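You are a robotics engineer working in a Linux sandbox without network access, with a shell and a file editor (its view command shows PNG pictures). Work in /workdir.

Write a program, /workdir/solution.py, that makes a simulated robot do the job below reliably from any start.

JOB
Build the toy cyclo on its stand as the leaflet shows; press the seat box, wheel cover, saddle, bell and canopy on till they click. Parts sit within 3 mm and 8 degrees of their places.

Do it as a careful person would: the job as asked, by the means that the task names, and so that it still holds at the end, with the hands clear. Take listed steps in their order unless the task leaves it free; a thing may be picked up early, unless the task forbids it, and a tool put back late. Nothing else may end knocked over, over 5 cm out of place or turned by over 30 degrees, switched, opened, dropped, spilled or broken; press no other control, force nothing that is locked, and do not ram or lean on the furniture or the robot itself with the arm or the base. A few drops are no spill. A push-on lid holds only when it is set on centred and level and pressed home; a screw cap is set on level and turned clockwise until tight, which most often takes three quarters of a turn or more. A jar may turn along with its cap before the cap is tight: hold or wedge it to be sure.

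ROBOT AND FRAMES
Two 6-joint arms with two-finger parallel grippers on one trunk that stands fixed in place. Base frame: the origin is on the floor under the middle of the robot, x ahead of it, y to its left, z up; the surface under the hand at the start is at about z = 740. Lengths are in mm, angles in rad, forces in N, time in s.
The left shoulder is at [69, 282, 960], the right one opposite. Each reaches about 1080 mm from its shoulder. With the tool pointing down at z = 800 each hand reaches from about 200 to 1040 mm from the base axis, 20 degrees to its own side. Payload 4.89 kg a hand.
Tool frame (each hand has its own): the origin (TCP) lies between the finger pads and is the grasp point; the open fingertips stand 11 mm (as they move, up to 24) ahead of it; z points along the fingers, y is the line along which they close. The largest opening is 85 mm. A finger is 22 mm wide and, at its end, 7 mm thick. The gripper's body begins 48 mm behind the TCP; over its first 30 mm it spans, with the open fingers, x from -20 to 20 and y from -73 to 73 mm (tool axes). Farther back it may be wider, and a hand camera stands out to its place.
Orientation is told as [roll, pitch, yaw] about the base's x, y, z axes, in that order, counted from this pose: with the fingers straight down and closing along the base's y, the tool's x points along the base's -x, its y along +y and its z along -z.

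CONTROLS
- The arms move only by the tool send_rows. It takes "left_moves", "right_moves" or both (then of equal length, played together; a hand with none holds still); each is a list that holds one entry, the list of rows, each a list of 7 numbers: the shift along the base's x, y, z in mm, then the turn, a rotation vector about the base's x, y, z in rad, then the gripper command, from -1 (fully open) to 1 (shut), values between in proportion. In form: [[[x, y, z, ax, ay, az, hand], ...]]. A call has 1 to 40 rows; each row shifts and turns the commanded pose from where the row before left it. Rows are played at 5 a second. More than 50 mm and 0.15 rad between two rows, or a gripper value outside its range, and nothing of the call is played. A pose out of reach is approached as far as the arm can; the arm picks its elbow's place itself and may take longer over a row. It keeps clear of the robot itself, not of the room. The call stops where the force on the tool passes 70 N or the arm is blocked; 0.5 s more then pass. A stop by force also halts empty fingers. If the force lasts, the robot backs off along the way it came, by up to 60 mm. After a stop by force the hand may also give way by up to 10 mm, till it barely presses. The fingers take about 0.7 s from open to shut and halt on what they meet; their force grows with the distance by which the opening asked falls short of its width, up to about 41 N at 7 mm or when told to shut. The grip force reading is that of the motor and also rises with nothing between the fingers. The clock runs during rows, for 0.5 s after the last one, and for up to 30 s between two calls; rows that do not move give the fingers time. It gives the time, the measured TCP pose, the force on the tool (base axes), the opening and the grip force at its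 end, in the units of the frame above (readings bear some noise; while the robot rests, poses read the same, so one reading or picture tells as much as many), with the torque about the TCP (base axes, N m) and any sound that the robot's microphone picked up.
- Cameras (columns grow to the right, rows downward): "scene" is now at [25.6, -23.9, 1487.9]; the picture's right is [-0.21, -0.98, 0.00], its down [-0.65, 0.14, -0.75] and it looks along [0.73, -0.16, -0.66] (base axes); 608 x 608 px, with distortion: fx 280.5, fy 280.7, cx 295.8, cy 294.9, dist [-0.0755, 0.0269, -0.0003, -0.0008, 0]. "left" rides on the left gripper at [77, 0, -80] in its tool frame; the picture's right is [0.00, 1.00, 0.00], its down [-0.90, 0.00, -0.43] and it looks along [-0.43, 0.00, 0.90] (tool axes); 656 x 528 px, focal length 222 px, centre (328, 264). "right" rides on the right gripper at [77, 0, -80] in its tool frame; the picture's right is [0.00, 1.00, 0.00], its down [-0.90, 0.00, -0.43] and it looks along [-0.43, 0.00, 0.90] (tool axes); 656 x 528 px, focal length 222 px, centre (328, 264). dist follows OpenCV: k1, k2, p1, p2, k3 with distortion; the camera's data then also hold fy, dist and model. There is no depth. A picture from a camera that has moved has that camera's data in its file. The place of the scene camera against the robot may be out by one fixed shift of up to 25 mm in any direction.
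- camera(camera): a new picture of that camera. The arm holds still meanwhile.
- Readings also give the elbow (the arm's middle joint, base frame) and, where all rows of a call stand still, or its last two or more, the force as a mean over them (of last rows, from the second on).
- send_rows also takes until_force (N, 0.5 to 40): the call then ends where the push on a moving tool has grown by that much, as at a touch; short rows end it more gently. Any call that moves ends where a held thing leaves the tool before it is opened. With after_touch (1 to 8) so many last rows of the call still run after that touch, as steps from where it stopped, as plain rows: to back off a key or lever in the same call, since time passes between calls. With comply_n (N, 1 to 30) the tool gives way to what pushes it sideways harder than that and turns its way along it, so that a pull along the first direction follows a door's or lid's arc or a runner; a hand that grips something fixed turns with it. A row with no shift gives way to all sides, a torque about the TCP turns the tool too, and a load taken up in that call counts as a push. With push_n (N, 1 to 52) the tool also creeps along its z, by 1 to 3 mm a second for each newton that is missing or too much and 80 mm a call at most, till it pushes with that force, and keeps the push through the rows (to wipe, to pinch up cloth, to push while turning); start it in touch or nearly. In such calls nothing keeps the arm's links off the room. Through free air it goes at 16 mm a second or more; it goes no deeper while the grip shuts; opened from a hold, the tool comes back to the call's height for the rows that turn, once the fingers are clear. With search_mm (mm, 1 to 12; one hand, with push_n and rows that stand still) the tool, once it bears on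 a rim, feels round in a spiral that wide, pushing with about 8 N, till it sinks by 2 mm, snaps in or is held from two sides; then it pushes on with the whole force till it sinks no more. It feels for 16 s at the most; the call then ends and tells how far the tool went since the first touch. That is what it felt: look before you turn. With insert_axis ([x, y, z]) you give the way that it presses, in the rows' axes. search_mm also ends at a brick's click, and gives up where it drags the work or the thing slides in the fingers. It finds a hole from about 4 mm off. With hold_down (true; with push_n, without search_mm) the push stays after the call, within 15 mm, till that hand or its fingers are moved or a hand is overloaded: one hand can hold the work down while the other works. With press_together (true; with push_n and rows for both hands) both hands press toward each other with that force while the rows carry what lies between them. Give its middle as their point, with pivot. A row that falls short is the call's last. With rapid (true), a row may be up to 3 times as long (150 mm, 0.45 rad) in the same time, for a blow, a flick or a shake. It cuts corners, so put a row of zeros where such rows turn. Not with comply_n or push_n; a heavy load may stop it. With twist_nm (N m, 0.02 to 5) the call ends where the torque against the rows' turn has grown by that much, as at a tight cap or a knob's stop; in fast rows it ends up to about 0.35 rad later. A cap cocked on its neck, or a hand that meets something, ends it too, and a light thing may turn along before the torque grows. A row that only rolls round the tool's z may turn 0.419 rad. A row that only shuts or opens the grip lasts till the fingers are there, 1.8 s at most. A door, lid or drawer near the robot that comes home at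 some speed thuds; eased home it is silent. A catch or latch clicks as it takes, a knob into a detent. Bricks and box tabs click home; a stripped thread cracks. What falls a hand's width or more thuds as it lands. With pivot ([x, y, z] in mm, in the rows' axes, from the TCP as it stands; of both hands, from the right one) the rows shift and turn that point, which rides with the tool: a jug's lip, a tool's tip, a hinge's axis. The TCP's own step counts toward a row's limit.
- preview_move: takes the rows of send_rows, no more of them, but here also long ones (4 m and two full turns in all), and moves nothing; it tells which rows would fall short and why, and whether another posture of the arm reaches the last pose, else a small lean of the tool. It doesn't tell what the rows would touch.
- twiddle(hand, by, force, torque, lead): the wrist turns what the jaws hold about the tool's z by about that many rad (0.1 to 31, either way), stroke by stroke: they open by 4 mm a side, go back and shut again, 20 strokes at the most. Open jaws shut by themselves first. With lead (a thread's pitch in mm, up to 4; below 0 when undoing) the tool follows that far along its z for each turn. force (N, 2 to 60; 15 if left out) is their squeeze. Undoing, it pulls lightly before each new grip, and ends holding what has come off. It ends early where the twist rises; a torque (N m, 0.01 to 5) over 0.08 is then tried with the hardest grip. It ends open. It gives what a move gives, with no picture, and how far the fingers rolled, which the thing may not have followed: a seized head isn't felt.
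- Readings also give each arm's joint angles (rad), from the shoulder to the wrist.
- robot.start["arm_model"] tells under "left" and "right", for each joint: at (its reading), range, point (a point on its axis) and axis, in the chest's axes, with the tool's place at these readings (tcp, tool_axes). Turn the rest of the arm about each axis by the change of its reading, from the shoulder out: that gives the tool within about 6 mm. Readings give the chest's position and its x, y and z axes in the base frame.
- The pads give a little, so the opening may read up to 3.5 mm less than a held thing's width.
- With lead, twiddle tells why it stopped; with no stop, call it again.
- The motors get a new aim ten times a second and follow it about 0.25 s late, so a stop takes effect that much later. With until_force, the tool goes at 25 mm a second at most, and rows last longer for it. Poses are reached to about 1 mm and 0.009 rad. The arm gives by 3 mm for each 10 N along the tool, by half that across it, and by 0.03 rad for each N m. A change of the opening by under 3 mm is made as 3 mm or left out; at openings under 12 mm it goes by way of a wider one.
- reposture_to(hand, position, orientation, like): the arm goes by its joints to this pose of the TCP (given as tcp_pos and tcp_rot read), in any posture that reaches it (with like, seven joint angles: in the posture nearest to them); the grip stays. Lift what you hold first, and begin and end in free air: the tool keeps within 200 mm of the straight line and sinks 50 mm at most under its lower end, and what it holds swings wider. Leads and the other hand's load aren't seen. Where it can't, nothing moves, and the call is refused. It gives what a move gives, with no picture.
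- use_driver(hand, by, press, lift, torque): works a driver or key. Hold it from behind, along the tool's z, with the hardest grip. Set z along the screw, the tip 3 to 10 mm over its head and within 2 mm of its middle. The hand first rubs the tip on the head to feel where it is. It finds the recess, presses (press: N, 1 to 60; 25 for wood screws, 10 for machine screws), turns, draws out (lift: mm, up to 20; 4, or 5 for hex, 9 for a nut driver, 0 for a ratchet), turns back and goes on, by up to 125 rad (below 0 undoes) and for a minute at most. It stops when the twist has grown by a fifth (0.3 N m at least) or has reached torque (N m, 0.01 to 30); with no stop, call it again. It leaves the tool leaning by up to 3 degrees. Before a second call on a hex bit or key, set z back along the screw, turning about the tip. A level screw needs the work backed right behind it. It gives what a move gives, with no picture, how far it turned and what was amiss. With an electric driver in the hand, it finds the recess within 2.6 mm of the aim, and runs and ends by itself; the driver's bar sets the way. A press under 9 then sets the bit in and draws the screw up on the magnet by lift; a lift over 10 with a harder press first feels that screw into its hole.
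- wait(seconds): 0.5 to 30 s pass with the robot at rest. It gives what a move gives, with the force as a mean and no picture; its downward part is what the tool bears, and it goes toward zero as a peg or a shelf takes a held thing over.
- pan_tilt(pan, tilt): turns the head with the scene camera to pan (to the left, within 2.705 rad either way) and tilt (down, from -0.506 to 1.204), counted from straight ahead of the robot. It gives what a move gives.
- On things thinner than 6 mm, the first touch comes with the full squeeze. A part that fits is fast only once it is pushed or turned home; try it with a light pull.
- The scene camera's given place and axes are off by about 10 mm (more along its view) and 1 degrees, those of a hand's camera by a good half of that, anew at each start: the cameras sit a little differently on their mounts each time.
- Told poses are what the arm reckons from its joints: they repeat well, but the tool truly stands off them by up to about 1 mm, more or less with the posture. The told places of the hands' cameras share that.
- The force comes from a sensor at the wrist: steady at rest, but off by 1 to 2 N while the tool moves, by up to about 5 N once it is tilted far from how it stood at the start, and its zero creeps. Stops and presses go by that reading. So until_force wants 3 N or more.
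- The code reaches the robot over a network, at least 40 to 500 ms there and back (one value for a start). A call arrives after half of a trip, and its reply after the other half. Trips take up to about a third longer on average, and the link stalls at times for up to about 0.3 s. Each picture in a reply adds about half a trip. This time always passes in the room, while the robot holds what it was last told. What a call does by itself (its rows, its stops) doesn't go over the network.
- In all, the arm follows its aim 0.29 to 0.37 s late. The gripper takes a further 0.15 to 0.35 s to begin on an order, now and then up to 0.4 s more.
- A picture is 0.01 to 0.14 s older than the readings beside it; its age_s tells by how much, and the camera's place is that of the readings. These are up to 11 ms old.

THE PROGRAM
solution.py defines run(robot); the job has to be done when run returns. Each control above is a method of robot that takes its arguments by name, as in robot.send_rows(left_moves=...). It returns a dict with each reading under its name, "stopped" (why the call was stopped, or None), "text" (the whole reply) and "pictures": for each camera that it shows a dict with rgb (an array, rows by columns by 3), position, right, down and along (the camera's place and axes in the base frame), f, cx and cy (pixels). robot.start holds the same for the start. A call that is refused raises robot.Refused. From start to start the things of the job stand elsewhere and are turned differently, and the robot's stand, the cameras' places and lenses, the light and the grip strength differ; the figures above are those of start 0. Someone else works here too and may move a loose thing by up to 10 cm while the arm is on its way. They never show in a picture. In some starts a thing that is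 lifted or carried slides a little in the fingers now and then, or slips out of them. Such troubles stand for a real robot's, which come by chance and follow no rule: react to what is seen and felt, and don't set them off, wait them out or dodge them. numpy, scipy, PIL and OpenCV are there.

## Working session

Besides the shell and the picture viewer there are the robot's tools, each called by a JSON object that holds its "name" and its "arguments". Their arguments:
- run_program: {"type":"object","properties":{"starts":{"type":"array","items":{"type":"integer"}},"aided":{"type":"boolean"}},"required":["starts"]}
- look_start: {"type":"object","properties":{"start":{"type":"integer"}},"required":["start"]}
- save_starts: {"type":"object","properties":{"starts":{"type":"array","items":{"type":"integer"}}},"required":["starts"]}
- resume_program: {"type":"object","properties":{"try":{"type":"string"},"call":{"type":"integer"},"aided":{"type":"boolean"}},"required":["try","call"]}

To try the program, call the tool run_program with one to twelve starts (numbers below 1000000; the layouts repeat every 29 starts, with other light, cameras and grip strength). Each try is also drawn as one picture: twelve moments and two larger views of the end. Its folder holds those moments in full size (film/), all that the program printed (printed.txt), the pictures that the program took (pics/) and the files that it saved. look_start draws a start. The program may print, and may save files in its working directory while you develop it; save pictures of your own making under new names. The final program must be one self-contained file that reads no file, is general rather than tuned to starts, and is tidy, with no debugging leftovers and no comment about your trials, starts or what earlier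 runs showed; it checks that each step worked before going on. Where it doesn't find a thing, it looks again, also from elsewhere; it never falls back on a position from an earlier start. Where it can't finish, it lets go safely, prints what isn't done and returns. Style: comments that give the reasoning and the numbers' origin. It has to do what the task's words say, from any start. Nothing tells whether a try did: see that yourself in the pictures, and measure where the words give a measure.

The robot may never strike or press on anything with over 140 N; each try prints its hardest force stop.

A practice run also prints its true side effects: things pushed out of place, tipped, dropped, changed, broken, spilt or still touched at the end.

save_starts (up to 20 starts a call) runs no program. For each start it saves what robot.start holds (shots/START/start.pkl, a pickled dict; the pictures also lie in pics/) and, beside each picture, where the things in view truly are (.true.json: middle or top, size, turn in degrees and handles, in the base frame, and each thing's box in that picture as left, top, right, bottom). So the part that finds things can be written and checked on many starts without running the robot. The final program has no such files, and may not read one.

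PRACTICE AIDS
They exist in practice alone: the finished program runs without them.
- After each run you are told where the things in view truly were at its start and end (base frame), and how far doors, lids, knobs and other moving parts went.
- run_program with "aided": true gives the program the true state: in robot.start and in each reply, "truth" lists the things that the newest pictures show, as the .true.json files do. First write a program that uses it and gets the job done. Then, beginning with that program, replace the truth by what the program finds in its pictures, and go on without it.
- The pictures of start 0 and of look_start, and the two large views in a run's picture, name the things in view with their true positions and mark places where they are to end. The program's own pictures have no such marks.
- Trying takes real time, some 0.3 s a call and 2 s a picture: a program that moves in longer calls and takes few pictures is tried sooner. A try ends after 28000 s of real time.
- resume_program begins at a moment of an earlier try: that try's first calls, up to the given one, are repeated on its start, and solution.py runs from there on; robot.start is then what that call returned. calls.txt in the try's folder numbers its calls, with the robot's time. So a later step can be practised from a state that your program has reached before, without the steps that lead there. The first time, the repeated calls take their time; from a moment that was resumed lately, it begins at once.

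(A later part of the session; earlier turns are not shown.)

```bash
cd /workdir && cat src/d_vision.py src/e_find.py
```

```text
# ----------------------------------------------------------------------------
# Pictures and edge fitting
# ----------------------------------------------------------------------------

def tint(rgb):
    """Log brightness and two log colour ratios: light and colour cast only add to them."""
    r, g, b = np.moveaxis(np.log(np.asarray(rgb, np.float32) + 12), -1, 0)
    return np.stack([(r + g + b) / 3, r - g, g - b], -1)


GAMMA = 2.2  # of the pictures; edges blur in linear light
EDGE_WEIGHTS = np.array([0.45, 1.3, 1.0], np.float32)  # shadows change brightness, not colour
CREASE_STEP = (0.12, 0, 0)  # two faces of one paint differ by about a quarter in brightness
# What lies behind a border may be in the thing's shadow: its loss of log brightness, and the trust in that.
SHADES = ((0, 1), (0.35, 0.8), (0.7, 0.8))


class View:
    """One picture with its camera. mount: told camera axes -> true ones."""

    def __init__(self, picture, side=None):
        self.rgb = picture["rgb"].astype(np.float32)
        self.light = 255 * (self.rgb / 255) ** GAMMA
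        self.tints = tint(cv2.GaussianBlur(self.rgb, (0, 0), 0.7))
        axes = np.array([picture["right"], picture["down"], picture["along"]]).T
        self.told = pose(picture["position"], Rotation.from_matrix(axes).as_matrix())
        self.f = np.array([picture["f"], picture.get("fy", picture["f"])])
        self.centre = np.array([picture["cx"], picture["cy"]]) - 0.5
        self.dist = np.array(picture.get("dist", np.zeros(5)), float)
        self.side, self.mount, self.hand = side, np.eye(4), []

    @property
    def camera(self):
        return self.told @ self.mount

    def pixels(self, local):
        """Pixels of points given in the camera's axes."""
        xy = local[..., :2] / np.maximum(local[..., 2:], 1e-3)
        if self.dist.any():
            k1, k2, p1, p2, k3 = self.dist
            x, y = xy[..., 0], xy[..., 1]
            r2 = np.minimum(x * x + y * y, 4.0)
            radial = 1 + r2 * (k1 + r2 * (k2 + r2 * k3))
            xy = np.stack([x * radial + 2 * p1 * x * y + p2 * (r2 + 2 * x * x),
                           y * radial + 2 * p2 * x * y + p1 * (r2 + 2 * y * y)], -1)
        return xy * self.f + self.centre

    def project(self, points):
        return self.pixels(apply(inv(self.camera), points))

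    def rays(self, pixels):
        xy = (pixels - self.centre) / self.f
        if self.dist.any():
            xy = cv2.undistortPoints(xy.reshape(-1, 1, 2), np.eye(3), self.dist).reshape(xy.shape)
        return unit(np.c_[xy, np.ones(len(xy))]) @ self.camera[:3, :3].T

    def inside(self, pixels, margin=3):
        size = np.array(self.rgb.shape[1::-1])
        return ((pixels > margin) & (pixels < size - 1 - margin)).all(-1)


def sample(image, pixels):
    pixels = pixels.astype(np.float32)
    return cv2.remap(image, pixels[..., 0], pixels[..., 1], cv2.INTER_LINEAR,
                     borderMode=cv2.BORDER_REPLICATE)


def outline(view, shape, T, others, spacing=2.5):
    """The visible borders that a shape would show at pose T.

    Gives per border point: its place on the shape, the way across it in the
    picture (toward the farther side), the step in tint that is due there, and
    whether it is a mere crease within one paint, which shows by its shading alone.
    """
    to_camera = inv(view.camera) @ T
    eye = inv(to_camera)[:3, 3]
    sight = shape.edge_point - eye
    front_a, front_b = dot(shape.edge_face_a, sight) < 0, dot(shape.edge_face_b, sight) < 0
    bend = dot(shape.edge_face_a, shape.edge_face_b)
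    rim = front_a != front_b
    k = np.flatnonzero(rim | (front_a & front_b & (bend < 0.8)))
    points, way = shape.edge_point[k], shape.edge_way[k]
    # A rounded edge shows its rim a little inside of the sharp one.
    faces = shape.edge_face_a[k] + shape.edge_face_b[k]
    out = unit(np.cross(way, sight[k]))
    out *= np.sign(dot(out, faces))[:, None]
    points = points + (rim[k] * shape.edge_bevel[k])[:, None] * (out - faces / (1 + bend[k])[:, None])
    local = apply(to_camera, points)
    at = view.pixels(local)
    along = view.pixels(apply(to_camera, points + 0.1 * way)) - at
    # Thin the samples out to one for every few pixels of border.
    share = np.minimum(norm(along) * 10 * shape.edge_length[k] / spacing, 1)
    keep = (local[:, 2] > 15) & view.inside(at) & (k * 0.618034 % 1 < share)
    points, at, along, distance = points[keep], at[keep], unit(along[keep]), norm(local[keep])
    across = np.c_[-along[:, 1], along[:, 0]]
    if not len(points):
        return points, across, points, np.zeros(0, bool)
    rays = view.rays(np.vstack([at + d * across for d in (-2.2, -0.9, 0, 0.9, 2.2)]))
    far, owner, paint, normal = cast(view.camera[:3, 3], rays, [(shape, T)] + others + view.hand)
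    far, owner, paint, normal = far.reshape(5, -1), owner.reshape(5, -1), paint.reshape(5, -1), normal.reshape(5, -1, 3)
    due = (TINTS[paint[3]] - TINTS[paint[1]]) * EDGE_WEIGHTS
    crease = paint[1] == paint[3]
    way = np.where(far[3] >= far[1], 1, -1)[:, None]
    across, due = way * across, way * due
    due[crease] = CREASE_STEP
    keep = ((far[2] > distance - 2) & (paint[0] == paint[1]) & (paint[3] == paint[4])
            & ((owner[1] == 0) | (owner[3] == 0)) & (paint != PAINT["hand"]).all(0)
            & np.where(crease, (dot(normal[1], normal[3]) < 0.6) & (owner[1] >= 0), norm(due) > 0.1))
    return points[keep], across[keep], due[keep], crease[keep]


def find_edges(view, at, across, due, crease, reach):
    """Searches across each border point for its step: pixel and clearness (0 to 1)."""
    t = np.arange(-reach - 1, reach + 1.01, 0.5)
    profile = sample(view.tints, at[:, None] + t[:, None] * across[:, None]) * EDGE_WEIGHTS
    step = profile[:, 4:] - profile[:, :-4]
    t = t[2:-2]
    response = 0
    for shade, trust in SHADES:
        shaded = due - np.outer(~crease, shade * EDGE_WEIGHTS[0] * X)
        along = dot(step, unit(shaded)[:, None])
        along[crease] = np.abs(along[crease])  # either face may be the brighter one
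        along *= np.clip(along / (norm(step) + 1e-6), 0, 1)  # steps of another colour count less
        response = np.maximum(response, trust * along / (0.5 * np.maximum(norm(shaded), CREASE_STEP[0])[:, None]))
    strength = np.minimum(response, 1.5)
    peak = np.zeros_like(response, bool)
    peak[:, 1:-1] = (response[:, 1:-1] >= response[:, :-2]) & (response[:, 1:-1] > response[:, 2:])
    score = np.where(peak, strength * np.exp(-0.5 * (t / reach) ** 2), 0)
    best = score.argmax(1)
    clear = np.where(score.max(1) > 0, np.clip(strength[np.arange(len(at)), best], 0, 1), 0)
    found = at + t[best][:, None] * across
    # The logarithm draws a blurred edge to its dark side, so the fine place is the
    # centroid of the step in the plain values, with brightness again counting less.
    u = np.arange(-2, 2.01, 0.5)
    for _ in range(2):
        values = sample(view.light, found[:, None] + u[:, None] * across[:, None])
        rise = values[:, -2:].mean(1) - values[:, :2].mean(1)
        grey = unit(values.mean(1))
        rise -= (0.85 * ~crease * dot(rise, grey))[:, None] * grey
        slope = np.maximum(dot(np.diff(values, axis=1), rise[:, None]), 0) ** 2
        found += (slope @ (u[1:] - 0.25) / (slope.sum(1) + 1e-6))[:, None] * across
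    return found, clear


class Freedom:
    """A rigid motion that a fit may give to the named bodies, or to the cameras of some views.

    shift and turn are the spreads expected along and about the frame's axes.
    """

    def __init__(self, moves, shift, turn, frame=None):
        self.moves, self.frame = moves, frame
        self.spread = np.r_[np.broadcast_to(shift, 3), np.broadcast_to(turn, 3)] + 1e-6
        self.amount = np.zeros(6)

    @property
    def motion(self):
        return pose(self.amount[:3], rot(self.amount[3:]))


class Support:
    """How well the pictures bear out a body's borders."""

    def __init__(self):
        self.borders = self.matched = self.evidence = 0.0

    def add(self, matched, crease):
        self.borders += (~crease).sum()
        self.matched += matched[~crease].sum()
        self.evidence += (matched - 0.4).sum()  # by chance, some 0.2 to 0.3 of the points match

    @property
    def share(self):
        return self.matched / max(self.borders, 1)


def fit(views, poses, freedoms, reaches=(6, 3, 2)):
    """Moves bodies and cameras till the bodies' borders lie on the pictures' edges.

    Gives the new poses and the support of each body that was free. reaches are the
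    pixels searched on either side of a border in each round.
    """
    start, poses, mounts = poses, dict(poses), [view.mount for view in views]
    cameras_free = any(f.frame is None for f in freedoms)
    names = [n for n in poses if cameras_free or any(n in f.moves for f in freedoms)]
    spread = np.concatenate([f.spread for f in freedoms])
    for reach in reaches:
        borders = []
        for view, name in itertools.product(views, names):
            others = [(SHAPES[n], T) for n, T in poses.items() if n != name]
            points, across, due, crease = outline(view, SHAPES[name], poses[name], others)
            if len(points) > 3:
                at = view.project(apply(poses[name], points))
                borders.append((view, name, points, across, crease, *find_edges(view, at, across, due, crease, reach)))
        for _ in range(4):
            amounts = np.concatenate([f.amount for f in freedoms])
            normal, pull = np.diag(spread ** -2), amounts / spread ** 2
            support = {name: Support() for name in names}
            for view, name, points, across, crease, found, clear in borders:
                world = apply(poses[name], points)
                local = apply(inv(view.camera), world)
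                miss = dot(view.pixels(local) - found, across)
                slope = across * view.f / local[:, 2:]
                slope = np.c_[slope, -dot(slope, local[:, :2]) / local[:, 2]] @ view.camera[:3, :3].T
                jacobian = np.zeros((len(miss), len(spread)))
                for k, f in enumerate(freedoms):
                    if name in f.moves or view in f.moves:
                        frame, sign = (view.camera, -1) if f.frame is None else (f.frame, 1)
                        lever = np.cross(world - frame[:3, 3], slope)
                        jacobian[:, 6 * k:6 * k + 6] = sign * np.c_[slope @ frame[:3, :3], lever @ frame[:3, :3]]
                # An edge is found to 0.4 px, and those of one body in one picture share an error of 0.08 px.
                weight = clear ** 2 * np.where(crease, 0.3, 1) / (1 + (miss / (0.25 * reach)) ** 2)
                weight /= 0.4 ** 2 + 0.08 ** 2 * len(miss)
                normal += jacobian.T @ (jacobian * weight[:, None])
                pull += jacobian.T @ (weight * miss)
                support[name].add(clear * np.exp(-0.5 * (miss / 0.8) ** 2), crease)
            for f, change in zip(freedoms, np.linalg.solve(normal, pull).reshape(-1, 6)):
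                f.amount = f.amount - change
            for name in names:
                poses[name] = start[name]
                for f in freedoms:
                    if name in f.moves:
                        poses[name] = f.frame @ f.motion @ inv(f.frame) @ poses[name]
            for view, mount in zip(views, mounts):
                view.mount = functools.reduce(np.matmul, [f.motion for f in freedoms if view in f.moves], mount)
    return poses, support


# ----------------------------------------------------------------------------
# Finding things on the table
# ----------------------------------------------------------------------------

WORK_AREA = np.array([(230, -800), (1200, 540)])  # the part of the table that the hands reach
SIGHTS = unit(np.array([d for d in itertools.product((-2, -1, 0, 1, 2), repeat=3) if max(map(abs, d)) == 2], float))
RANDOM = np.random.default_rng(0)


def in_work_area(points):
    return ((points[..., :2] > WORK_AREA[0]) & (points[..., :2] < WORK_AREA[1])).all(-1)


class Canvas:
    """A view at half size: how well each pixel matches each paint, and what is known to be there."""

    def __init__(self, view):
        self.view, self.eye = view, view.camera[:3, 3]
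        rows, self.columns = view.rgb.shape[0] // 2, view.rgb.shape[1] // 2
        pixels = 2.0 * np.mgrid[:self.columns, :rows].T.reshape(-1, 2)
        self.rays = view.rays(pixels)
        self.hand_far, _, self.hand_paint, _ = cast(self.eye, self.rays, view.hand)
        ground = self.eye + self.rays * ((TABLE_Z - self.eye[2]) / np.minimum(self.rays[:, 2:], -1e-3))
        self.usable = in_work_area(ground) & np.isinf(self.hand_far)
        tints = view.tints[:2 * rows:2, :2 * self.columns:2].reshape(-1, 3)
        self.match = self._matches(tints - self._table_tint(tints, pixels / view.centre - 1))
        self.drawn = {}

    def _table_tint(self, tints, at):
        """The table is the main bright thing in view; a quadratic follows its lighting."""
        u, v = at.T
        terms = np.c_[np.ones(len(u)), u, v, u * u, u * v, v * v]
        t, b = tints[self.usable][::5], terms[self.usable][::5]
        level, bend = np.median(t[t[:, 0] >= np.median(t[:, 0])], 0), np.zeros((6, 3))
        for width in (2, 1.5, 1, 1):
            weight = np.exp(-0.5 * norm((t - level - b @ bend) / np.multiply(width, (0.08, 0.02, 0.03))) ** 2)[:, None]
            stiffness = np.diag([1e-6, 1, 1, 1, 1, 1]) * 0.002 * len(t)
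            bend = np.linalg.solve(b.T @ (b * weight) + stiffness, b.T @ (weight * (t - level)))
        return level + terms @ bend

    @staticmethod
    def _matches(tints):
        """Per paint and pixel, 1 where no paint fits better, falling to 0."""
        likelihood = []
        for mean, (gloss,) in zip(TINTS, GLOSS):
            a, b = unit(mean[1:] - TINTS[PAINT["grey"], 1:] + 1e-3)
            scale = np.array([(1 / 0.27, 0, 0), np.array((0, a, b)) / gloss, np.array((0, -b, a)) / (0.012 + 0.3 * gloss)])
            miss = (tints - mean).astype(np.float32) @ scale.T.astype(np.float32)
            likelihood.append((1 + dot(miss, miss) / 5) ** -4 / np.float32(gloss))
        return (likelihood / np.maximum(np.max(likelihood, 0), 0.02)) ** 0.7

    def explain(self, poses):
        """Takes these bodies as known; gain is then what each paint would explain better."""
        self.far, paint = self.hand_far, self.hand_paint
        for name, T in poses.items():
            if name not in self.drawn or self.drawn[name][0] is not T:
                far, _, painted, _ = cast(self.eye, self.rays, [(SHAPES[name], T)])
                self.drawn[name] = T, far.astype(np.float32), painted.astype(np.uint8)
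            _, far, painted = self.drawn[name]
            self.far, paint = np.minimum(self.far, far), np.where(far < self.far, painted, paint)
        # A pixel that matches neither paint counts a little against the new one.
        self.gain = self.match - np.maximum(self.match[paint, np.arange(len(paint))], 0.3 * (1 - self.match))


@functools.cache
def skin_in_sight(shape):
    """Some skin points, their paints, and the area that each shows toward each of SIGHTS."""
    k = np.linspace(0, len(shape.skin) - 1, min(len(shape.skin), 320)).astype(int)
    points, areas = shape.skin[k], []
    for way in SIGHTS:
        eye = shape.middle + 3000 * way
        far = cast(eye, unit(points - eye), [(shape, np.eye(4))])[0]
        areas.append(np.maximum(shape.skin_normal[k] @ way, 0) * (far > norm(points - eye) - 0.5))
    areas = np.array(areas) * shape.skin_area.sum() / len(k)
    keep = (areas.max(0) > 0) & ~np.isin(shape.skin_paint[k], [PAINT[p] for p in ("cream", "spokes", "steel")])  # these tell nothing
    return points[keep], shape.skin_paint[k][keep], areas[:, keep]


@functools.cache
def resting_poses(name):
    """The ways in which a thing can lie on the table, at the origin; the upright one first."""
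    shape = SHAPES[name]
    volumes = [ConvexHull(s.corners).volume for s in shape.solids]
    weight_at = np.average([s.middle for s in shape.solids], axis=0, weights=volumes)
    hull = ConvexHull(shape.corners)
    height = -(hull.equations[:, :3] @ weight_at + hull.equations[:, 3])
    downs = [-Z]
    for k in np.argsort(height):
        down = hull.equations[k, :3]
        foot = weight_at + height[k] * down
        stable = (hull.equations[:, :3] @ foot + hull.equations[:, 3]).max() < 0.01
        if stable and all(max(apply(same, downs) @ down) < 0.9 for same in SAME_AFTER[name]):
            downs.append(down)
    turns = [pose(axes=Rotation.align_vectors([-Z], [down])[0].as_matrix()) for down in downs]
    return [shifted(T, -np.r_[apply(T, shape.middle)[:2], apply(T, shape.corners)[:, 2].min() - TABLE_Z]) for T in turns]


def lying(rests, states):
    """Poses from rows of x, y, yaw and the index of a resting pose."""
    T = np.tile(np.eye(4), (len(states), 1, 1))
    T[:, :3, :3] = Rotation.from_rotvec(states[:, 2:3] * Z).as_matrix()
    T[:, :2, 3] = states[:, :2]
    return T @ np.array(rests)[states[:, 3].astype(int)]


def painted_area(canvases, shape, poses):
    """Per pose: the area (mm2, summed over the views) that it explains, and that which it shows."""
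    points, paints, areas = skin_in_sight(shape)
    explained, shown = np.zeros(len(poses)), np.zeros(len(poses))
    for canvas in canvases:
        T = inv(canvas.view.camera) @ poses
        local = points @ T[:, :3, :3].transpose(0, 2, 1) + T[:, None, :3, 3]
        way = -np.einsum("hi,hij->hj", T[:, :3, :3] @ shape.middle + T[:, :3, 3], T[:, :3, :3])
        at = canvas.view.pixels(local)
        inside = canvas.view.inside(at)
        column, row = np.moveaxis(np.where(inside[..., None], at / 2 + 0.5, 0).astype(int), -1, 0)
        k = row * canvas.columns + column
        area = areas[(way @ SIGHTS.T).argmax(1)] * (inside & (dot(local, local) < canvas.far[k] ** 2))
        explained += dot(area, canvas.gain[paints, k])
        shown += area.sum(1)
    return explained, shown


def first_guesses(canvases, shape, rests, count):
    """Random poses that each put a skin point on the ray of a pixel with that point's paint."""
    points, paints, _ = skin_in_sight(shape)
    states = [np.zeros((0, 4))]
    for canvas, paint in itertools.product(canvases, np.unique(paints)):
        pixels, own = np.flatnonzero(canvas.usable & (canvas.gain[paint] > 0.6)), points[paints == paint]
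        n = min(int(count / len(canvases) * len(own) / len(points)) + 1, 30 * len(pixels))
        if n:
            state = np.c_[np.zeros((n, 2)), RANDOM.uniform(0, 2 * np.pi, n), RANDOM.integers(len(rests), size=n)]
            T, rays = lying(rests, state), canvas.rays[RANDOM.choice(pixels, n)]
            point = np.einsum("hij,hj->hi", T[:, :3, :3], RANDOM.choice(own, n)) + T[:, :3, 3]
            state[:, :2] = (canvas.eye + rays * (point[:, 2:] - canvas.eye[2]) / rays[:, 2:] - point)[:, :2]
            states.append(state)
    return np.vstack(states)


def distinct(states, scores, apart, count):
    """The indices of the best states that differ from each other."""
    chosen, order = [], np.argsort(-scores)
    while len(order) and len(chosen) < count:
        chosen.append(order[0])
        off = states[order] - states[order[0]]
        order = order[(norm(off[:, :2]) > apart) | (np.cos(off[:, 2]) < 0.9) | (off[:, 3] != 0)]
    return chosen


def climb(canvases, shape, rests, states, steps):
    """Improves each state by random steps of falling size (mm)."""
    for step in steps:
        tries = states[:, None] + RANDOM.normal(size=(len(states), 10, 4)) * (step, step, 1.5 * step / shape.radius, 0)
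        tries[:, 0] = states
        scores = painted_area(canvases, shape, lying(rests, tries.reshape(-1, 4)))[0].reshape(-1, 10)
        states = tries[np.arange(len(states)), scores.argmax(1)]
    return states, scores.max(1)


def search(canvases, shape, rests):
    """The few poses on the table at which a shape explains most of the pictures."""
    states = first_guesses(canvases, shape, rests, 1600 * min(len(rests), 3))
    states = states[in_work_area(states)]
    if not len(states):
        return []
    scores = painted_area(canvases, shape, lying(rests, states))[0]
    reach = min(0.25 * shape.radius + 3, 30)
    states, scores = climb(canvases, shape, rests, states[distinct(states, scores, reach, 24)], np.geomspace(reach, 3, 6))
    # Most parts look much the same turned round, so the best place gets all turns and rests.
    best = states[scores.argmax()]
    turns = [(*best[:2], best[2] + k * np.pi / 2, rest) for k in range(4) for rest in range(len(rests))]
    states = np.vstack([states[distinct(states, scores, reach, 6)], turns])
    states, scores = climb(canvases, shape, rests, states, np.geomspace(0.7 * reach, 0.7, 10))
    return list(lying(rests, states[[k for k in distinct(states, scores, reach, 4) if scores[k] > 0.7 * scores.max()]]))


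def on_table(name, T, shift=5.0):
    """The freedom of a thing on the table; how it tilts on another side than its foot is less sure."""
    upright = T[2, 2] > 0.999
    tilt, lift = (0.002, 0.2) if upright else (0.15, 1.5)
    turn = min(2 * shift / SHAPES[name].radius, 0.3)
    return Freedom([name], (shift, shift, lift), (tilt, tilt, turn), pose(apply(T, SHAPES[name].middle)))


def find(canvases, name, known, rests):
    """The best pose for a thing, the share of its area that shows its paints, and its borders' support."""
    for canvas in canvases:
        canvas.explain(known)
    shape, views, results = SHAPES[name], [canvas.view for canvas in canvases], []
    for T in search(canvases, shape, rests):
        poses, support = fit(views, {**known, name: T}, [on_table(name, T)], (5, 4, 3, 2))
        explained, shown = np.ravel(painted_area(canvases, shape, poses[name][None]))
        results.append((poses[name], explained, explained / max(shown, 1), support[name]))
    if not results:
        return None, 0.0, Support()
    most_area = max(max(r[1] for r in results), 1)
    most_evidence = max(max(r[3].evidence for r in results), 10)
    T, _, share, support = max(results, key=lambda r: 2 * r[1] / most_area + r[3].evidence / most_evidence)
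    return T, share, support
```

```bash
cd /workdir && cat src/f_arm.py src/g_plan.py
```

```text
# ----------------------------------------------------------------------------
# Arms
# ----------------------------------------------------------------------------

CAMERA_IN_TOOL = np.array([77.0, 0.0, -80.0])
FULL_OPENING = 85.0
LINK_RADIUS = 62.0


def fingertip(opening):
    """How far the tips stand ahead of the TCP: 11 to 24 mm, swung on links of 57 mm."""
    return 11 + 0.935 * (np.sqrt(57.15 ** 2 - (opening / 2 - 4.9) ** 2) - 43.05)


@functools.cache
def hand_solids(opening, with_body=True):
    """The gripper in the tool's axes; its own camera sees only the fingers and the palm."""
    half, tip, share = opening / 2, fingertip(opening), opening / FULL_OPENING
    knuckle_y, knuckle_z = 55 + 8 * share, -67 - 21 * share
    links = np.array([(half + 0.5, tip - 38), (half + 13, tip - 37), (half + 30, tip - 44), (half + 33, tip - 50),
                      (knuckle_y + 7, knuckle_z), (knuckle_y, knuckle_z - 8), (30, -97), (6, -80)])
    links = links[ConvexHull(links).vertices]
    solids = [prism([(21, -48), (40, -80), (38, -100), (-38, -100), (-40, -80), (-21, -48)], 0, -22, 22, "hand")]
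    for side in (1, -1):
        solids += [box(-11, 11, side * half, side * (half + 7), tip - 38, tip, "hand"),
                   box(-8, 8, side * (half + 7), side * (half + 12.5), tip - 40, tip - 6, "hand"),
                   prism(links * (side, 1), 0, -19.5, 19.5, "hand")]
    if with_body:  # wrist, camera and the connector opposite it
        solids += [rod(2, 0, 0, 41, -210, -92, "hand", sides=10), box(38, 101, -16, 16, -126, -78, "hand"),
                   box(-63, -30, -18, 18, -122, -80, "hand")]
    return solids


def line(A, B, step=40.0):
    """Poses on the straight way from A to B, one for each row; a row may turn by 0.15 rad."""
    distance, angle = gap(A, B)
    count = int(max(distance / step, angle / 0.13)) + 1
    return [between(A, B, k / count) for k in range(1, count + 1)]


@functools.cache
def hand_in_view(opening):
    """What the hand hides from its camera, with a millimetre to spare."""
    solids = []
    for s in hand_solids(opening, False):
        grown = s.corners + np.sign(s.corners - s.middle) * (1.0, 0.5, 1.0)
        solids.append(Solid(*np.split(grown, 2), "hand"))
    return Shape(solids, step=10)


class Trouble(Exception):
    """A step didn't work."""


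class Arm:
    """One arm: its readings, its kinematics and plain moves."""

    def __init__(self, robot, side):
        self.robot, self.side = robot, side
        model = robot.start["arm_model"][side]
        point, axis = np.array(model["point"]), np.array(model["axis"])
        flat = np.eye(3) - np.outer(axis[1], axis[1])
        wrist = point[5] + axis[5] * ((point[6] - point[5]) @ axis[5])
        self.base = point[0] + robot.start["chest position"]
        self.outside = np.sign(self.base[1])
        self.sense = np.sign(axis[0][2])  # the left arm mirrors the right
        self.upper, self.fore = norm((point[3] - point[1]) @ flat), norm((point[4] - point[3]) @ flat)
        self.link, self.offset = norm((wrist - point[4]) @ flat), (wrist - point[0]) @ axis[1]
        self.tool_length = norm(model["tcp"] - wrist)
        # Stay clear of the joints' stops, and of a stretched elbow or wrist, where the arm is unsteady.
        self.limits = np.delete(model["range"], 2, 0) + (0.08, -0.08)
        self.limits[2, 0], self.limits[4] = 0.35, (0.5, np.pi - 0.5)
        self.mount = np.eye(4)
        self.grip = -1.0
        self.clicked = False
        self.read(robot.start)

    def read(self, reply):
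        turn = Rotation.from_euler("xyz", reply[f"{self.side}_tcp_rot"]).as_matrix()
        self.tool = pose(reply[f"{self.side}_tcp_pos"], turn @ TOOL_DOWN)
        self.opening = reply[f"{self.side}_grip_width"]
        self.force = np.array(reply[f"{self.side}_contact_force"])
        self.clicked |= any(word in str(reply.get("heard")) for word in ("snap", "click"))
        return reply

    def joints(self, T, slack=0.0):
        """The joint angles (elbow up) for a pose of the tool; None if out of reach."""
        ahead = T[:3, 2]
        wrist = T[:3, 3] - self.tool_length * ahead - self.base
        span = np.hypot(wrist[0], wrist[1])
        if span < abs(self.offset) + 60:
            return None
        pan = np.arctan2(wrist[1], wrist[0]) - np.arcsin(self.offset / span)
        outward, sideways = rot(pan * Z).T[:2]
        link = unit(np.cross(ahead, sideways))
        r, z = (wrist - self.link * link) @ np.c_[outward, Z]
        cosine = (r * r + z * z - self.upper ** 2 - self.fore ** 2) / (2 * self.upper * self.fore)
        if abs(cosine) >= 1:
            return None
        elbow = np.arccos(cosine)
        shoulder = np.arctan2(r, z) - np.arctan2(self.fore * np.sin(elbow), self.upper + self.fore * cosine)
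        roll = np.arctan2(link @ T[:3, 1], -link @ T[:3, 0])
        q = np.array([self.sense * pan, shoulder, elbow, shoulder + elbow + np.arctan2(link[2], link @ outward),
                      np.arccos(np.clip(self.sense * ahead @ sideways, -1, 1)), self.sense * roll])
        return q if (q > self.limits[:, 0] - slack).all() and (q < self.limits[:, 1] + slack).all() else None

    def posture(self, q):
        """The tool's pose at joint angles q, and the corners of the arm's line from shoulder to wrist."""
        pan = rot(self.sense * q[0] * Z)
        bent = pan @ rot((q[1] + q[2] - q[3]) * Y)
        aside = self.offset * pan[:, 1]
        links = [aside, self.upper * pan @ rot(q[1] * Y) @ Z, -aside, self.fore * pan @ rot((q[1] + q[2]) * Y) @ Z,
                 aside, self.link * bent[:, 0]]
        corners = self.base + np.cumsum(links, axis=0)
        axes = bent @ rot(self.sense * (np.pi / 2 - q[4]) * X) @ TOOL_DOWN @ rot(self.sense * q[5] * Z)
        return pose(corners[-1] + self.tool_length * axes[:, 2], axes), corners

    def spine(self, T):
        """Points along the arm as far as the hand's root; the links lie within LINK_RADIUS of them."""
        q = self.joints(T, slack=0.4)
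        if q is None:
            return None
        corners = np.vstack([self.posture(q)[1], apply(T, -170 * Z)])
        return np.vstack([np.linspace(a, b, int(norm(b - a) / 45) + 2) for a, b in itertools.pairwise(corners)])

    def swing(self, A, B):
        """Poses from A to B with all joints turning evenly, which keeps them within their ranges."""
        a, b = self.joints(A, slack=0.4), self.joints(B, slack=0.4)
        coarse = [self.posture(q)[0] for q in np.linspace(a, b, 9)]
        count = int(8 * max(max(np.divide(gap(*pair), (42, 0.13))) for pair in itertools.pairwise(coarse))) + 1
        return [self.posture(q)[0] for q in np.linspace(a, b, count + 1)[1:]]

    def send(self, rows, **options):
        """Plays rows; tells whether they ended at the touch that was asked for."""
        rows = [[*map(float, row), self.grip] for row in rows]
        try:
            stopped = self.read(self.robot.send_rows(**{f"{self.side}_moves": [rows]}, **options))["stopped"]
        except self.robot.Refused as refusal:
            raise Trouble(str(refusal)) from refusal
        if stopped and ("until_force" not in options or "left the tool" in stopped):
            raise Trouble(stopped)
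        return bool(stopped)

    def follow(self, poses, **options):
        rows = [np.r_[B[:3, 3] - A[:3, 3], rotvec(B[:3, :3] @ A[:3, :3].T)]
                for A, B in itertools.pairwise([self.tool] + poses)]
        return any(self.send(rows[first:first + 40], **options) for first in range(0, len(rows), 40))

    def move(self, T, step=40.0, **options):
        return self.follow(line(self.tool, T, step), **options)

    def set_opening(self, opening):
        self.grip = float(np.clip(1 - 2 * opening / FULL_OPENING, -1, 1))
        self.send(np.zeros((2, 6)))

    def look(self):
        view = View(self.robot.camera(camera=self.side)["pictures"][self.side], self.side)
        view.mount, view.hand = self.mount, [(hand_in_view(round(self.opening)), self.tool)]
        return view


# ----------------------------------------------------------------------------
# Planning grasps and ways
# ----------------------------------------------------------------------------

# Per part, the pairs of faces that the pads can take: a point between them, the closing axis,
# the width, how far the fingertips may reach past that point (best first), and a cost.
PINCHES = {
    "frame": [((55, 0, 8), Y, 21.8, (4, 0), 0), ((20, 0, 8), Y, 53.8, (4, 0), 1)],
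    "single wheel": [((0, 0, 0), Y, 9.3, (-16, -23, -28), 0)],
    "pedal crank": [((0, 0, 0), Y, 36, (-5.5, -7.5), 0)],
    "front wheel pair": [((0, y, 0), Y, 9.3, (-16, -23, -28), 0) for y in (50, -50)],
    "seat box": [((0, 0, 14), Y, 53.6, (4, -2), 0), ((0, 0, 14), X, 67.6, (4, -2), 0.2)],
    "wheel cover": [((0, 0, 22), Y, 46.8, (8, 0), 0)],
    "footrest": [((0, 0, 8), Y, 53.6, (4, 0), 0), ((0, 0, 8), X, 31.8, (4,), 2)],
    "saddle": [((-2.2, 0, 62), X, 43.2, (9, 4, 1), 0), ((0, 0, 7), X, 37.8, (4, 1), 0.3),
               ((0, 0, 7), Y, 19.8, (4, 1), 0.3)],
    "seat pad": [((0, 0, 8.5), Y, 49.6, (4.5, 0), 0), ((0, 0, 8.5), X, 49.6, (4.5, 0), 0)],
    "handlebar": [((0, 0, 74), X, 19.8, (12, 4), 0), ((0, 0, 45), X, 19.8, (8,), 1), ((0, 0, 45), Y, 19.8, (8,), 1)],
    "bell": [((0, 0, 7), rot(k * 30 * DEG * Z) @ Y, 17.9, (4.5,), 0) for k in range(6)],
    "backrest": [((0, 0, 65), Y, 53.8, (12, 4), 0), ((0, 0, 73), X, 13.8, (6,), 0.5), ((0, 0, 40), Y, 53.8, (4,), 1)],
    "canopy": [((30, 0, 9.5), Y, 53.8, (6, 2), 0), ((0, 0, 9.5), Y, 53.8, (6, 2), 2)],
}
STEEPEST_TILT = 62 * DEG  # beyond this the wrist meets the table
STEEPEST_LEAN = 25 * DEG  # of the closing axis out of the level
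LOOK_BACK = 70.0  # from this far a part lies in the middle of the hand's picture
PLAY = (10, 7, 5, 3.5, 2.5)  # by how much each open finger may stand off the part, best first


class Grasp(NamedTuple):
    tool: np.ndarray  # in the part's axes
    width: float
    cost: float


class Stop(NamedTuple):
    """An arm with a grasp at one pose of the part."""
    part: np.ndarray
    opening: float
    cost: float


class Hop(NamedTuple):
    """One carry of a part: to its place (final), or to the table for another grasp."""
    arm: Arm
    grasp: Grasp
    start: Stop
    end: Stop
    final: bool

    @property
    def cost(self):
        return self.grasp.cost + self.start.cost + self.end.cost


def clearance(solids, T, points, enough=30.0):
    """How far the points stay from the solids at pose T."""
    local, least = apply(inv(T), points), enough
    for s in solids:
        near = local[((local > s.low - least) & (local < s.high + least)).all(1)]
        if len(near):
            least = min(least, s.depth(near).min())
    return least


@functools.cache
def grasps(name):
    """Each pinch from all round; set off sideways, a tilted pad gets deeper with its corner."""
    found = []
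    for point, axis, width, bites, cost in PINCHES[name]:
        for angle, (rank, bite), aside in itertools.product(np.arange(48) * 7.5 * DEG, enumerate(bites), (0, 6, -6)):
            ahead = rot(angle * axis) @ -Z
            for y in (axis, -axis):
                axes = np.c_[np.cross(y, ahead), y, ahead]
                tool = pose(point + axes @ (aside, 0, bite - fingertip(width)), axes)
                found.append(Grasp(tool, width, cost + 0.4 * rank + 0.1 * abs(aside)))
    return found


def way_out(tool):
    """The most upward direction in which open fingers slide off what lies between them."""
    return unit(Z - tool[2, 1] * tool[:3, 1])


def tilt_cost(tools):
    """A tool that points straight down is best; endless if it tilts too far."""
    tilt = np.arccos(np.clip(-tools[..., 2, 2], -1, 1))
    usable = (tilt < STEEPEST_TILT) & (np.abs(tools[..., 2, 1]) < np.sin(STEEPEST_LEAN))
    return np.where(usable, (tilt / (35 * DEG)) ** 2 + tilt / (60 * DEG), np.inf)


class Room:
    """What the arms have to keep clear of: the table, the things on it, and the wall behind."""

    def __init__(self, poses):
        self.points = np.vstack([apply(T, SHAPES[name].points) for name, T in poses.items()])
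        self.tree, self.stops = cKDTree(self.points), {}
        self.wall = apply(poses["leaflet"], SHAPES["leaflet"].corners)[:, 0].max() + 30  # it stands before the wall

    def clearance(self, solids, T):
        """From the things and the wall, and from the table."""
        corners = apply(T, np.vstack([s.corners for s in solids]))
        near = self.points[((self.points > corners.min(0) - 30) & (self.points < corners.max(0) + 30)).all(1)]
        return min(clearance(solids, T, near), self.wall - corners[:, 0].max()), corners[:, 2].min() - TABLE_Z

    def has_room_for(self, arm, T):
        spine = arm.spine(T)
        return (spine is not None and self.tree.query(spine, distance_upper_bound=100)[0].min() > LINK_RADIUS + 8
                and spine[:, 2].min() > TABLE_Z + LINK_RADIUS + 8 and spine[:, 0].max() < self.wall - LINK_RADIUS)

    def rise(self, name, part):
        """How far above this pose a part is a good 10 mm clear of everything."""
        return next((up for up in range(16, 120, 3)
                     if min(self.clearance(SHAPES[name].solids, shifted(part, up * Z))) > 11), 120)

    def stop(self, arm, name, grasp, part):
        """The opening and the cost with which an arm can take or leave a part there; None if it can't."""
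        tool = part @ grasp.tool
        cost, out = tilt_cost(tool), way_out(tool)
        across = max(-arm.outside * tool[1, 3], 0)  # into the other arm's half, where that one waits
        if across > 330 or any(arm.joints(shifted(tool, up * out)) is None for up in (0, LOOK_BACK)):
            return None
        shut, own, options = hand_solids(round(grasp.width)), apply(part, SHAPES[name].points), []
        if min(apply(tool, s.corners)[:, 2].min() for s in shut) < TABLE_Z + 1.8 or clearance(shut, tool, own) < -0.6:
            return None
        things = self.clearance(shut, tool)[0]
        if things < 1.2 or not self.has_room_for(arm, tool):
            return None
        for play in PLAY:
            opening = min(grasp.width + 2 * play, FULL_OPENING)
            hand, free = hand_solids(round(opening)), min(things + 2, play + 1)
            for up in (0, 12, 25, 45, 70, 110):
                T = shifted(tool, up * out)
                free = min(free, self.clearance(hand, T)[0], clearance(hand, T, own, play) + 1)
                if free < 1.2:
                    break
            else:
                options.append((free, opening))
                if free >= min(things + 2, play):
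                    break
        if not options:
            return None
        free, opening = max(options)
        return Stop(part, opening, cost + 5 / free + across / 400)

    def best_hop(self, arms, name, start, ends, final, worst=np.inf):
        """The cheapest carry from start to one of the ends, trying the least tilted grasps first."""
        options = grasps(name)
        tools = np.array([grasp.tool for grasp in options])
        # Besides its tilt, each stop costs at least 0.45 for its clearance.
        least = ([grasp.cost + 0.9 for grasp in options] + tilt_cost(start @ tools)
                 + np.array([tilt_cost(end @ tools) for end in ends]))
        best = None
        for (e, g), arm in itertools.product(zip(*np.unravel_index(least.argsort(None), least.shape)), arms):
            if least[e, g] >= worst:
                break
            stops = []
            for part in (start, ends[e]):
                key = arm.side, name, g, part.tobytes()
                if key not in self.stops and all(stops):
                    self.stops[key] = self.stop(arm, name, options[g], part)
                stops.append(self.stops.get(key))
            if all(stops) and (hop := Hop(arm, options[g], *stops, final)).cost < worst:
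                best, worst = hop, hop.cost
        return best

    def way(self, arm, goal, other, load=None):
        """Poses up, across and down to a goal, as low as is safe; None if there is no way.

        load is a held shape with its pose in the tool's axes.
        """
        hand, start = hand_solids(round(arm.opening)), arm.tool
        beside = cKDTree(np.vstack([other.spine(other.tool), apply(other.tool, [CAMERA_IN_TOOL, -60 * Z, 0 * Z])]))

        def clear(T, margin):
            free = self.clearance(hand, T) + (self.clearance(load[0].solids, T @ load[1]) if load else ())
            if min(free) < margin or not self.has_room_for(arm, T):
                return False
            outer = np.vstack([arm.spine(T), apply(T, [CAMERA_IN_TOOL, -60 * Z, 0 * Z])])
            return beside.query(outer)[0].min() > 2 * LINK_RADIUS + 10

        def raised(T, height):
            """Above T, drawn in toward the shoulder if the arm is too short for that."""
            inward = unit((arm.base - T[:3, 3]) * (1, 1, 0))
            above = [shifted(T, (height - T[2, 3]) * Z + pull * inward) for pull in range(0, 161, 20)]
            return next((U for U in above if arm.joints(U, slack=0.03) is not None), None)

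        for height in np.arange(max(start[2, 3], goal[2, 3]), TABLE_Z + 420, 20):
            a, b = raised(start, height), raised(goal, height)
            if a is None or b is None:
                continue
            across, up, down = arm.swing(a, b), line(start, a, 30), line(b, goal, 30)
            if all(clear(T, 22) for T in [a] + across) and all(clear(T, 0.5) for T in up + down):
                return up + across + down
        return None
```

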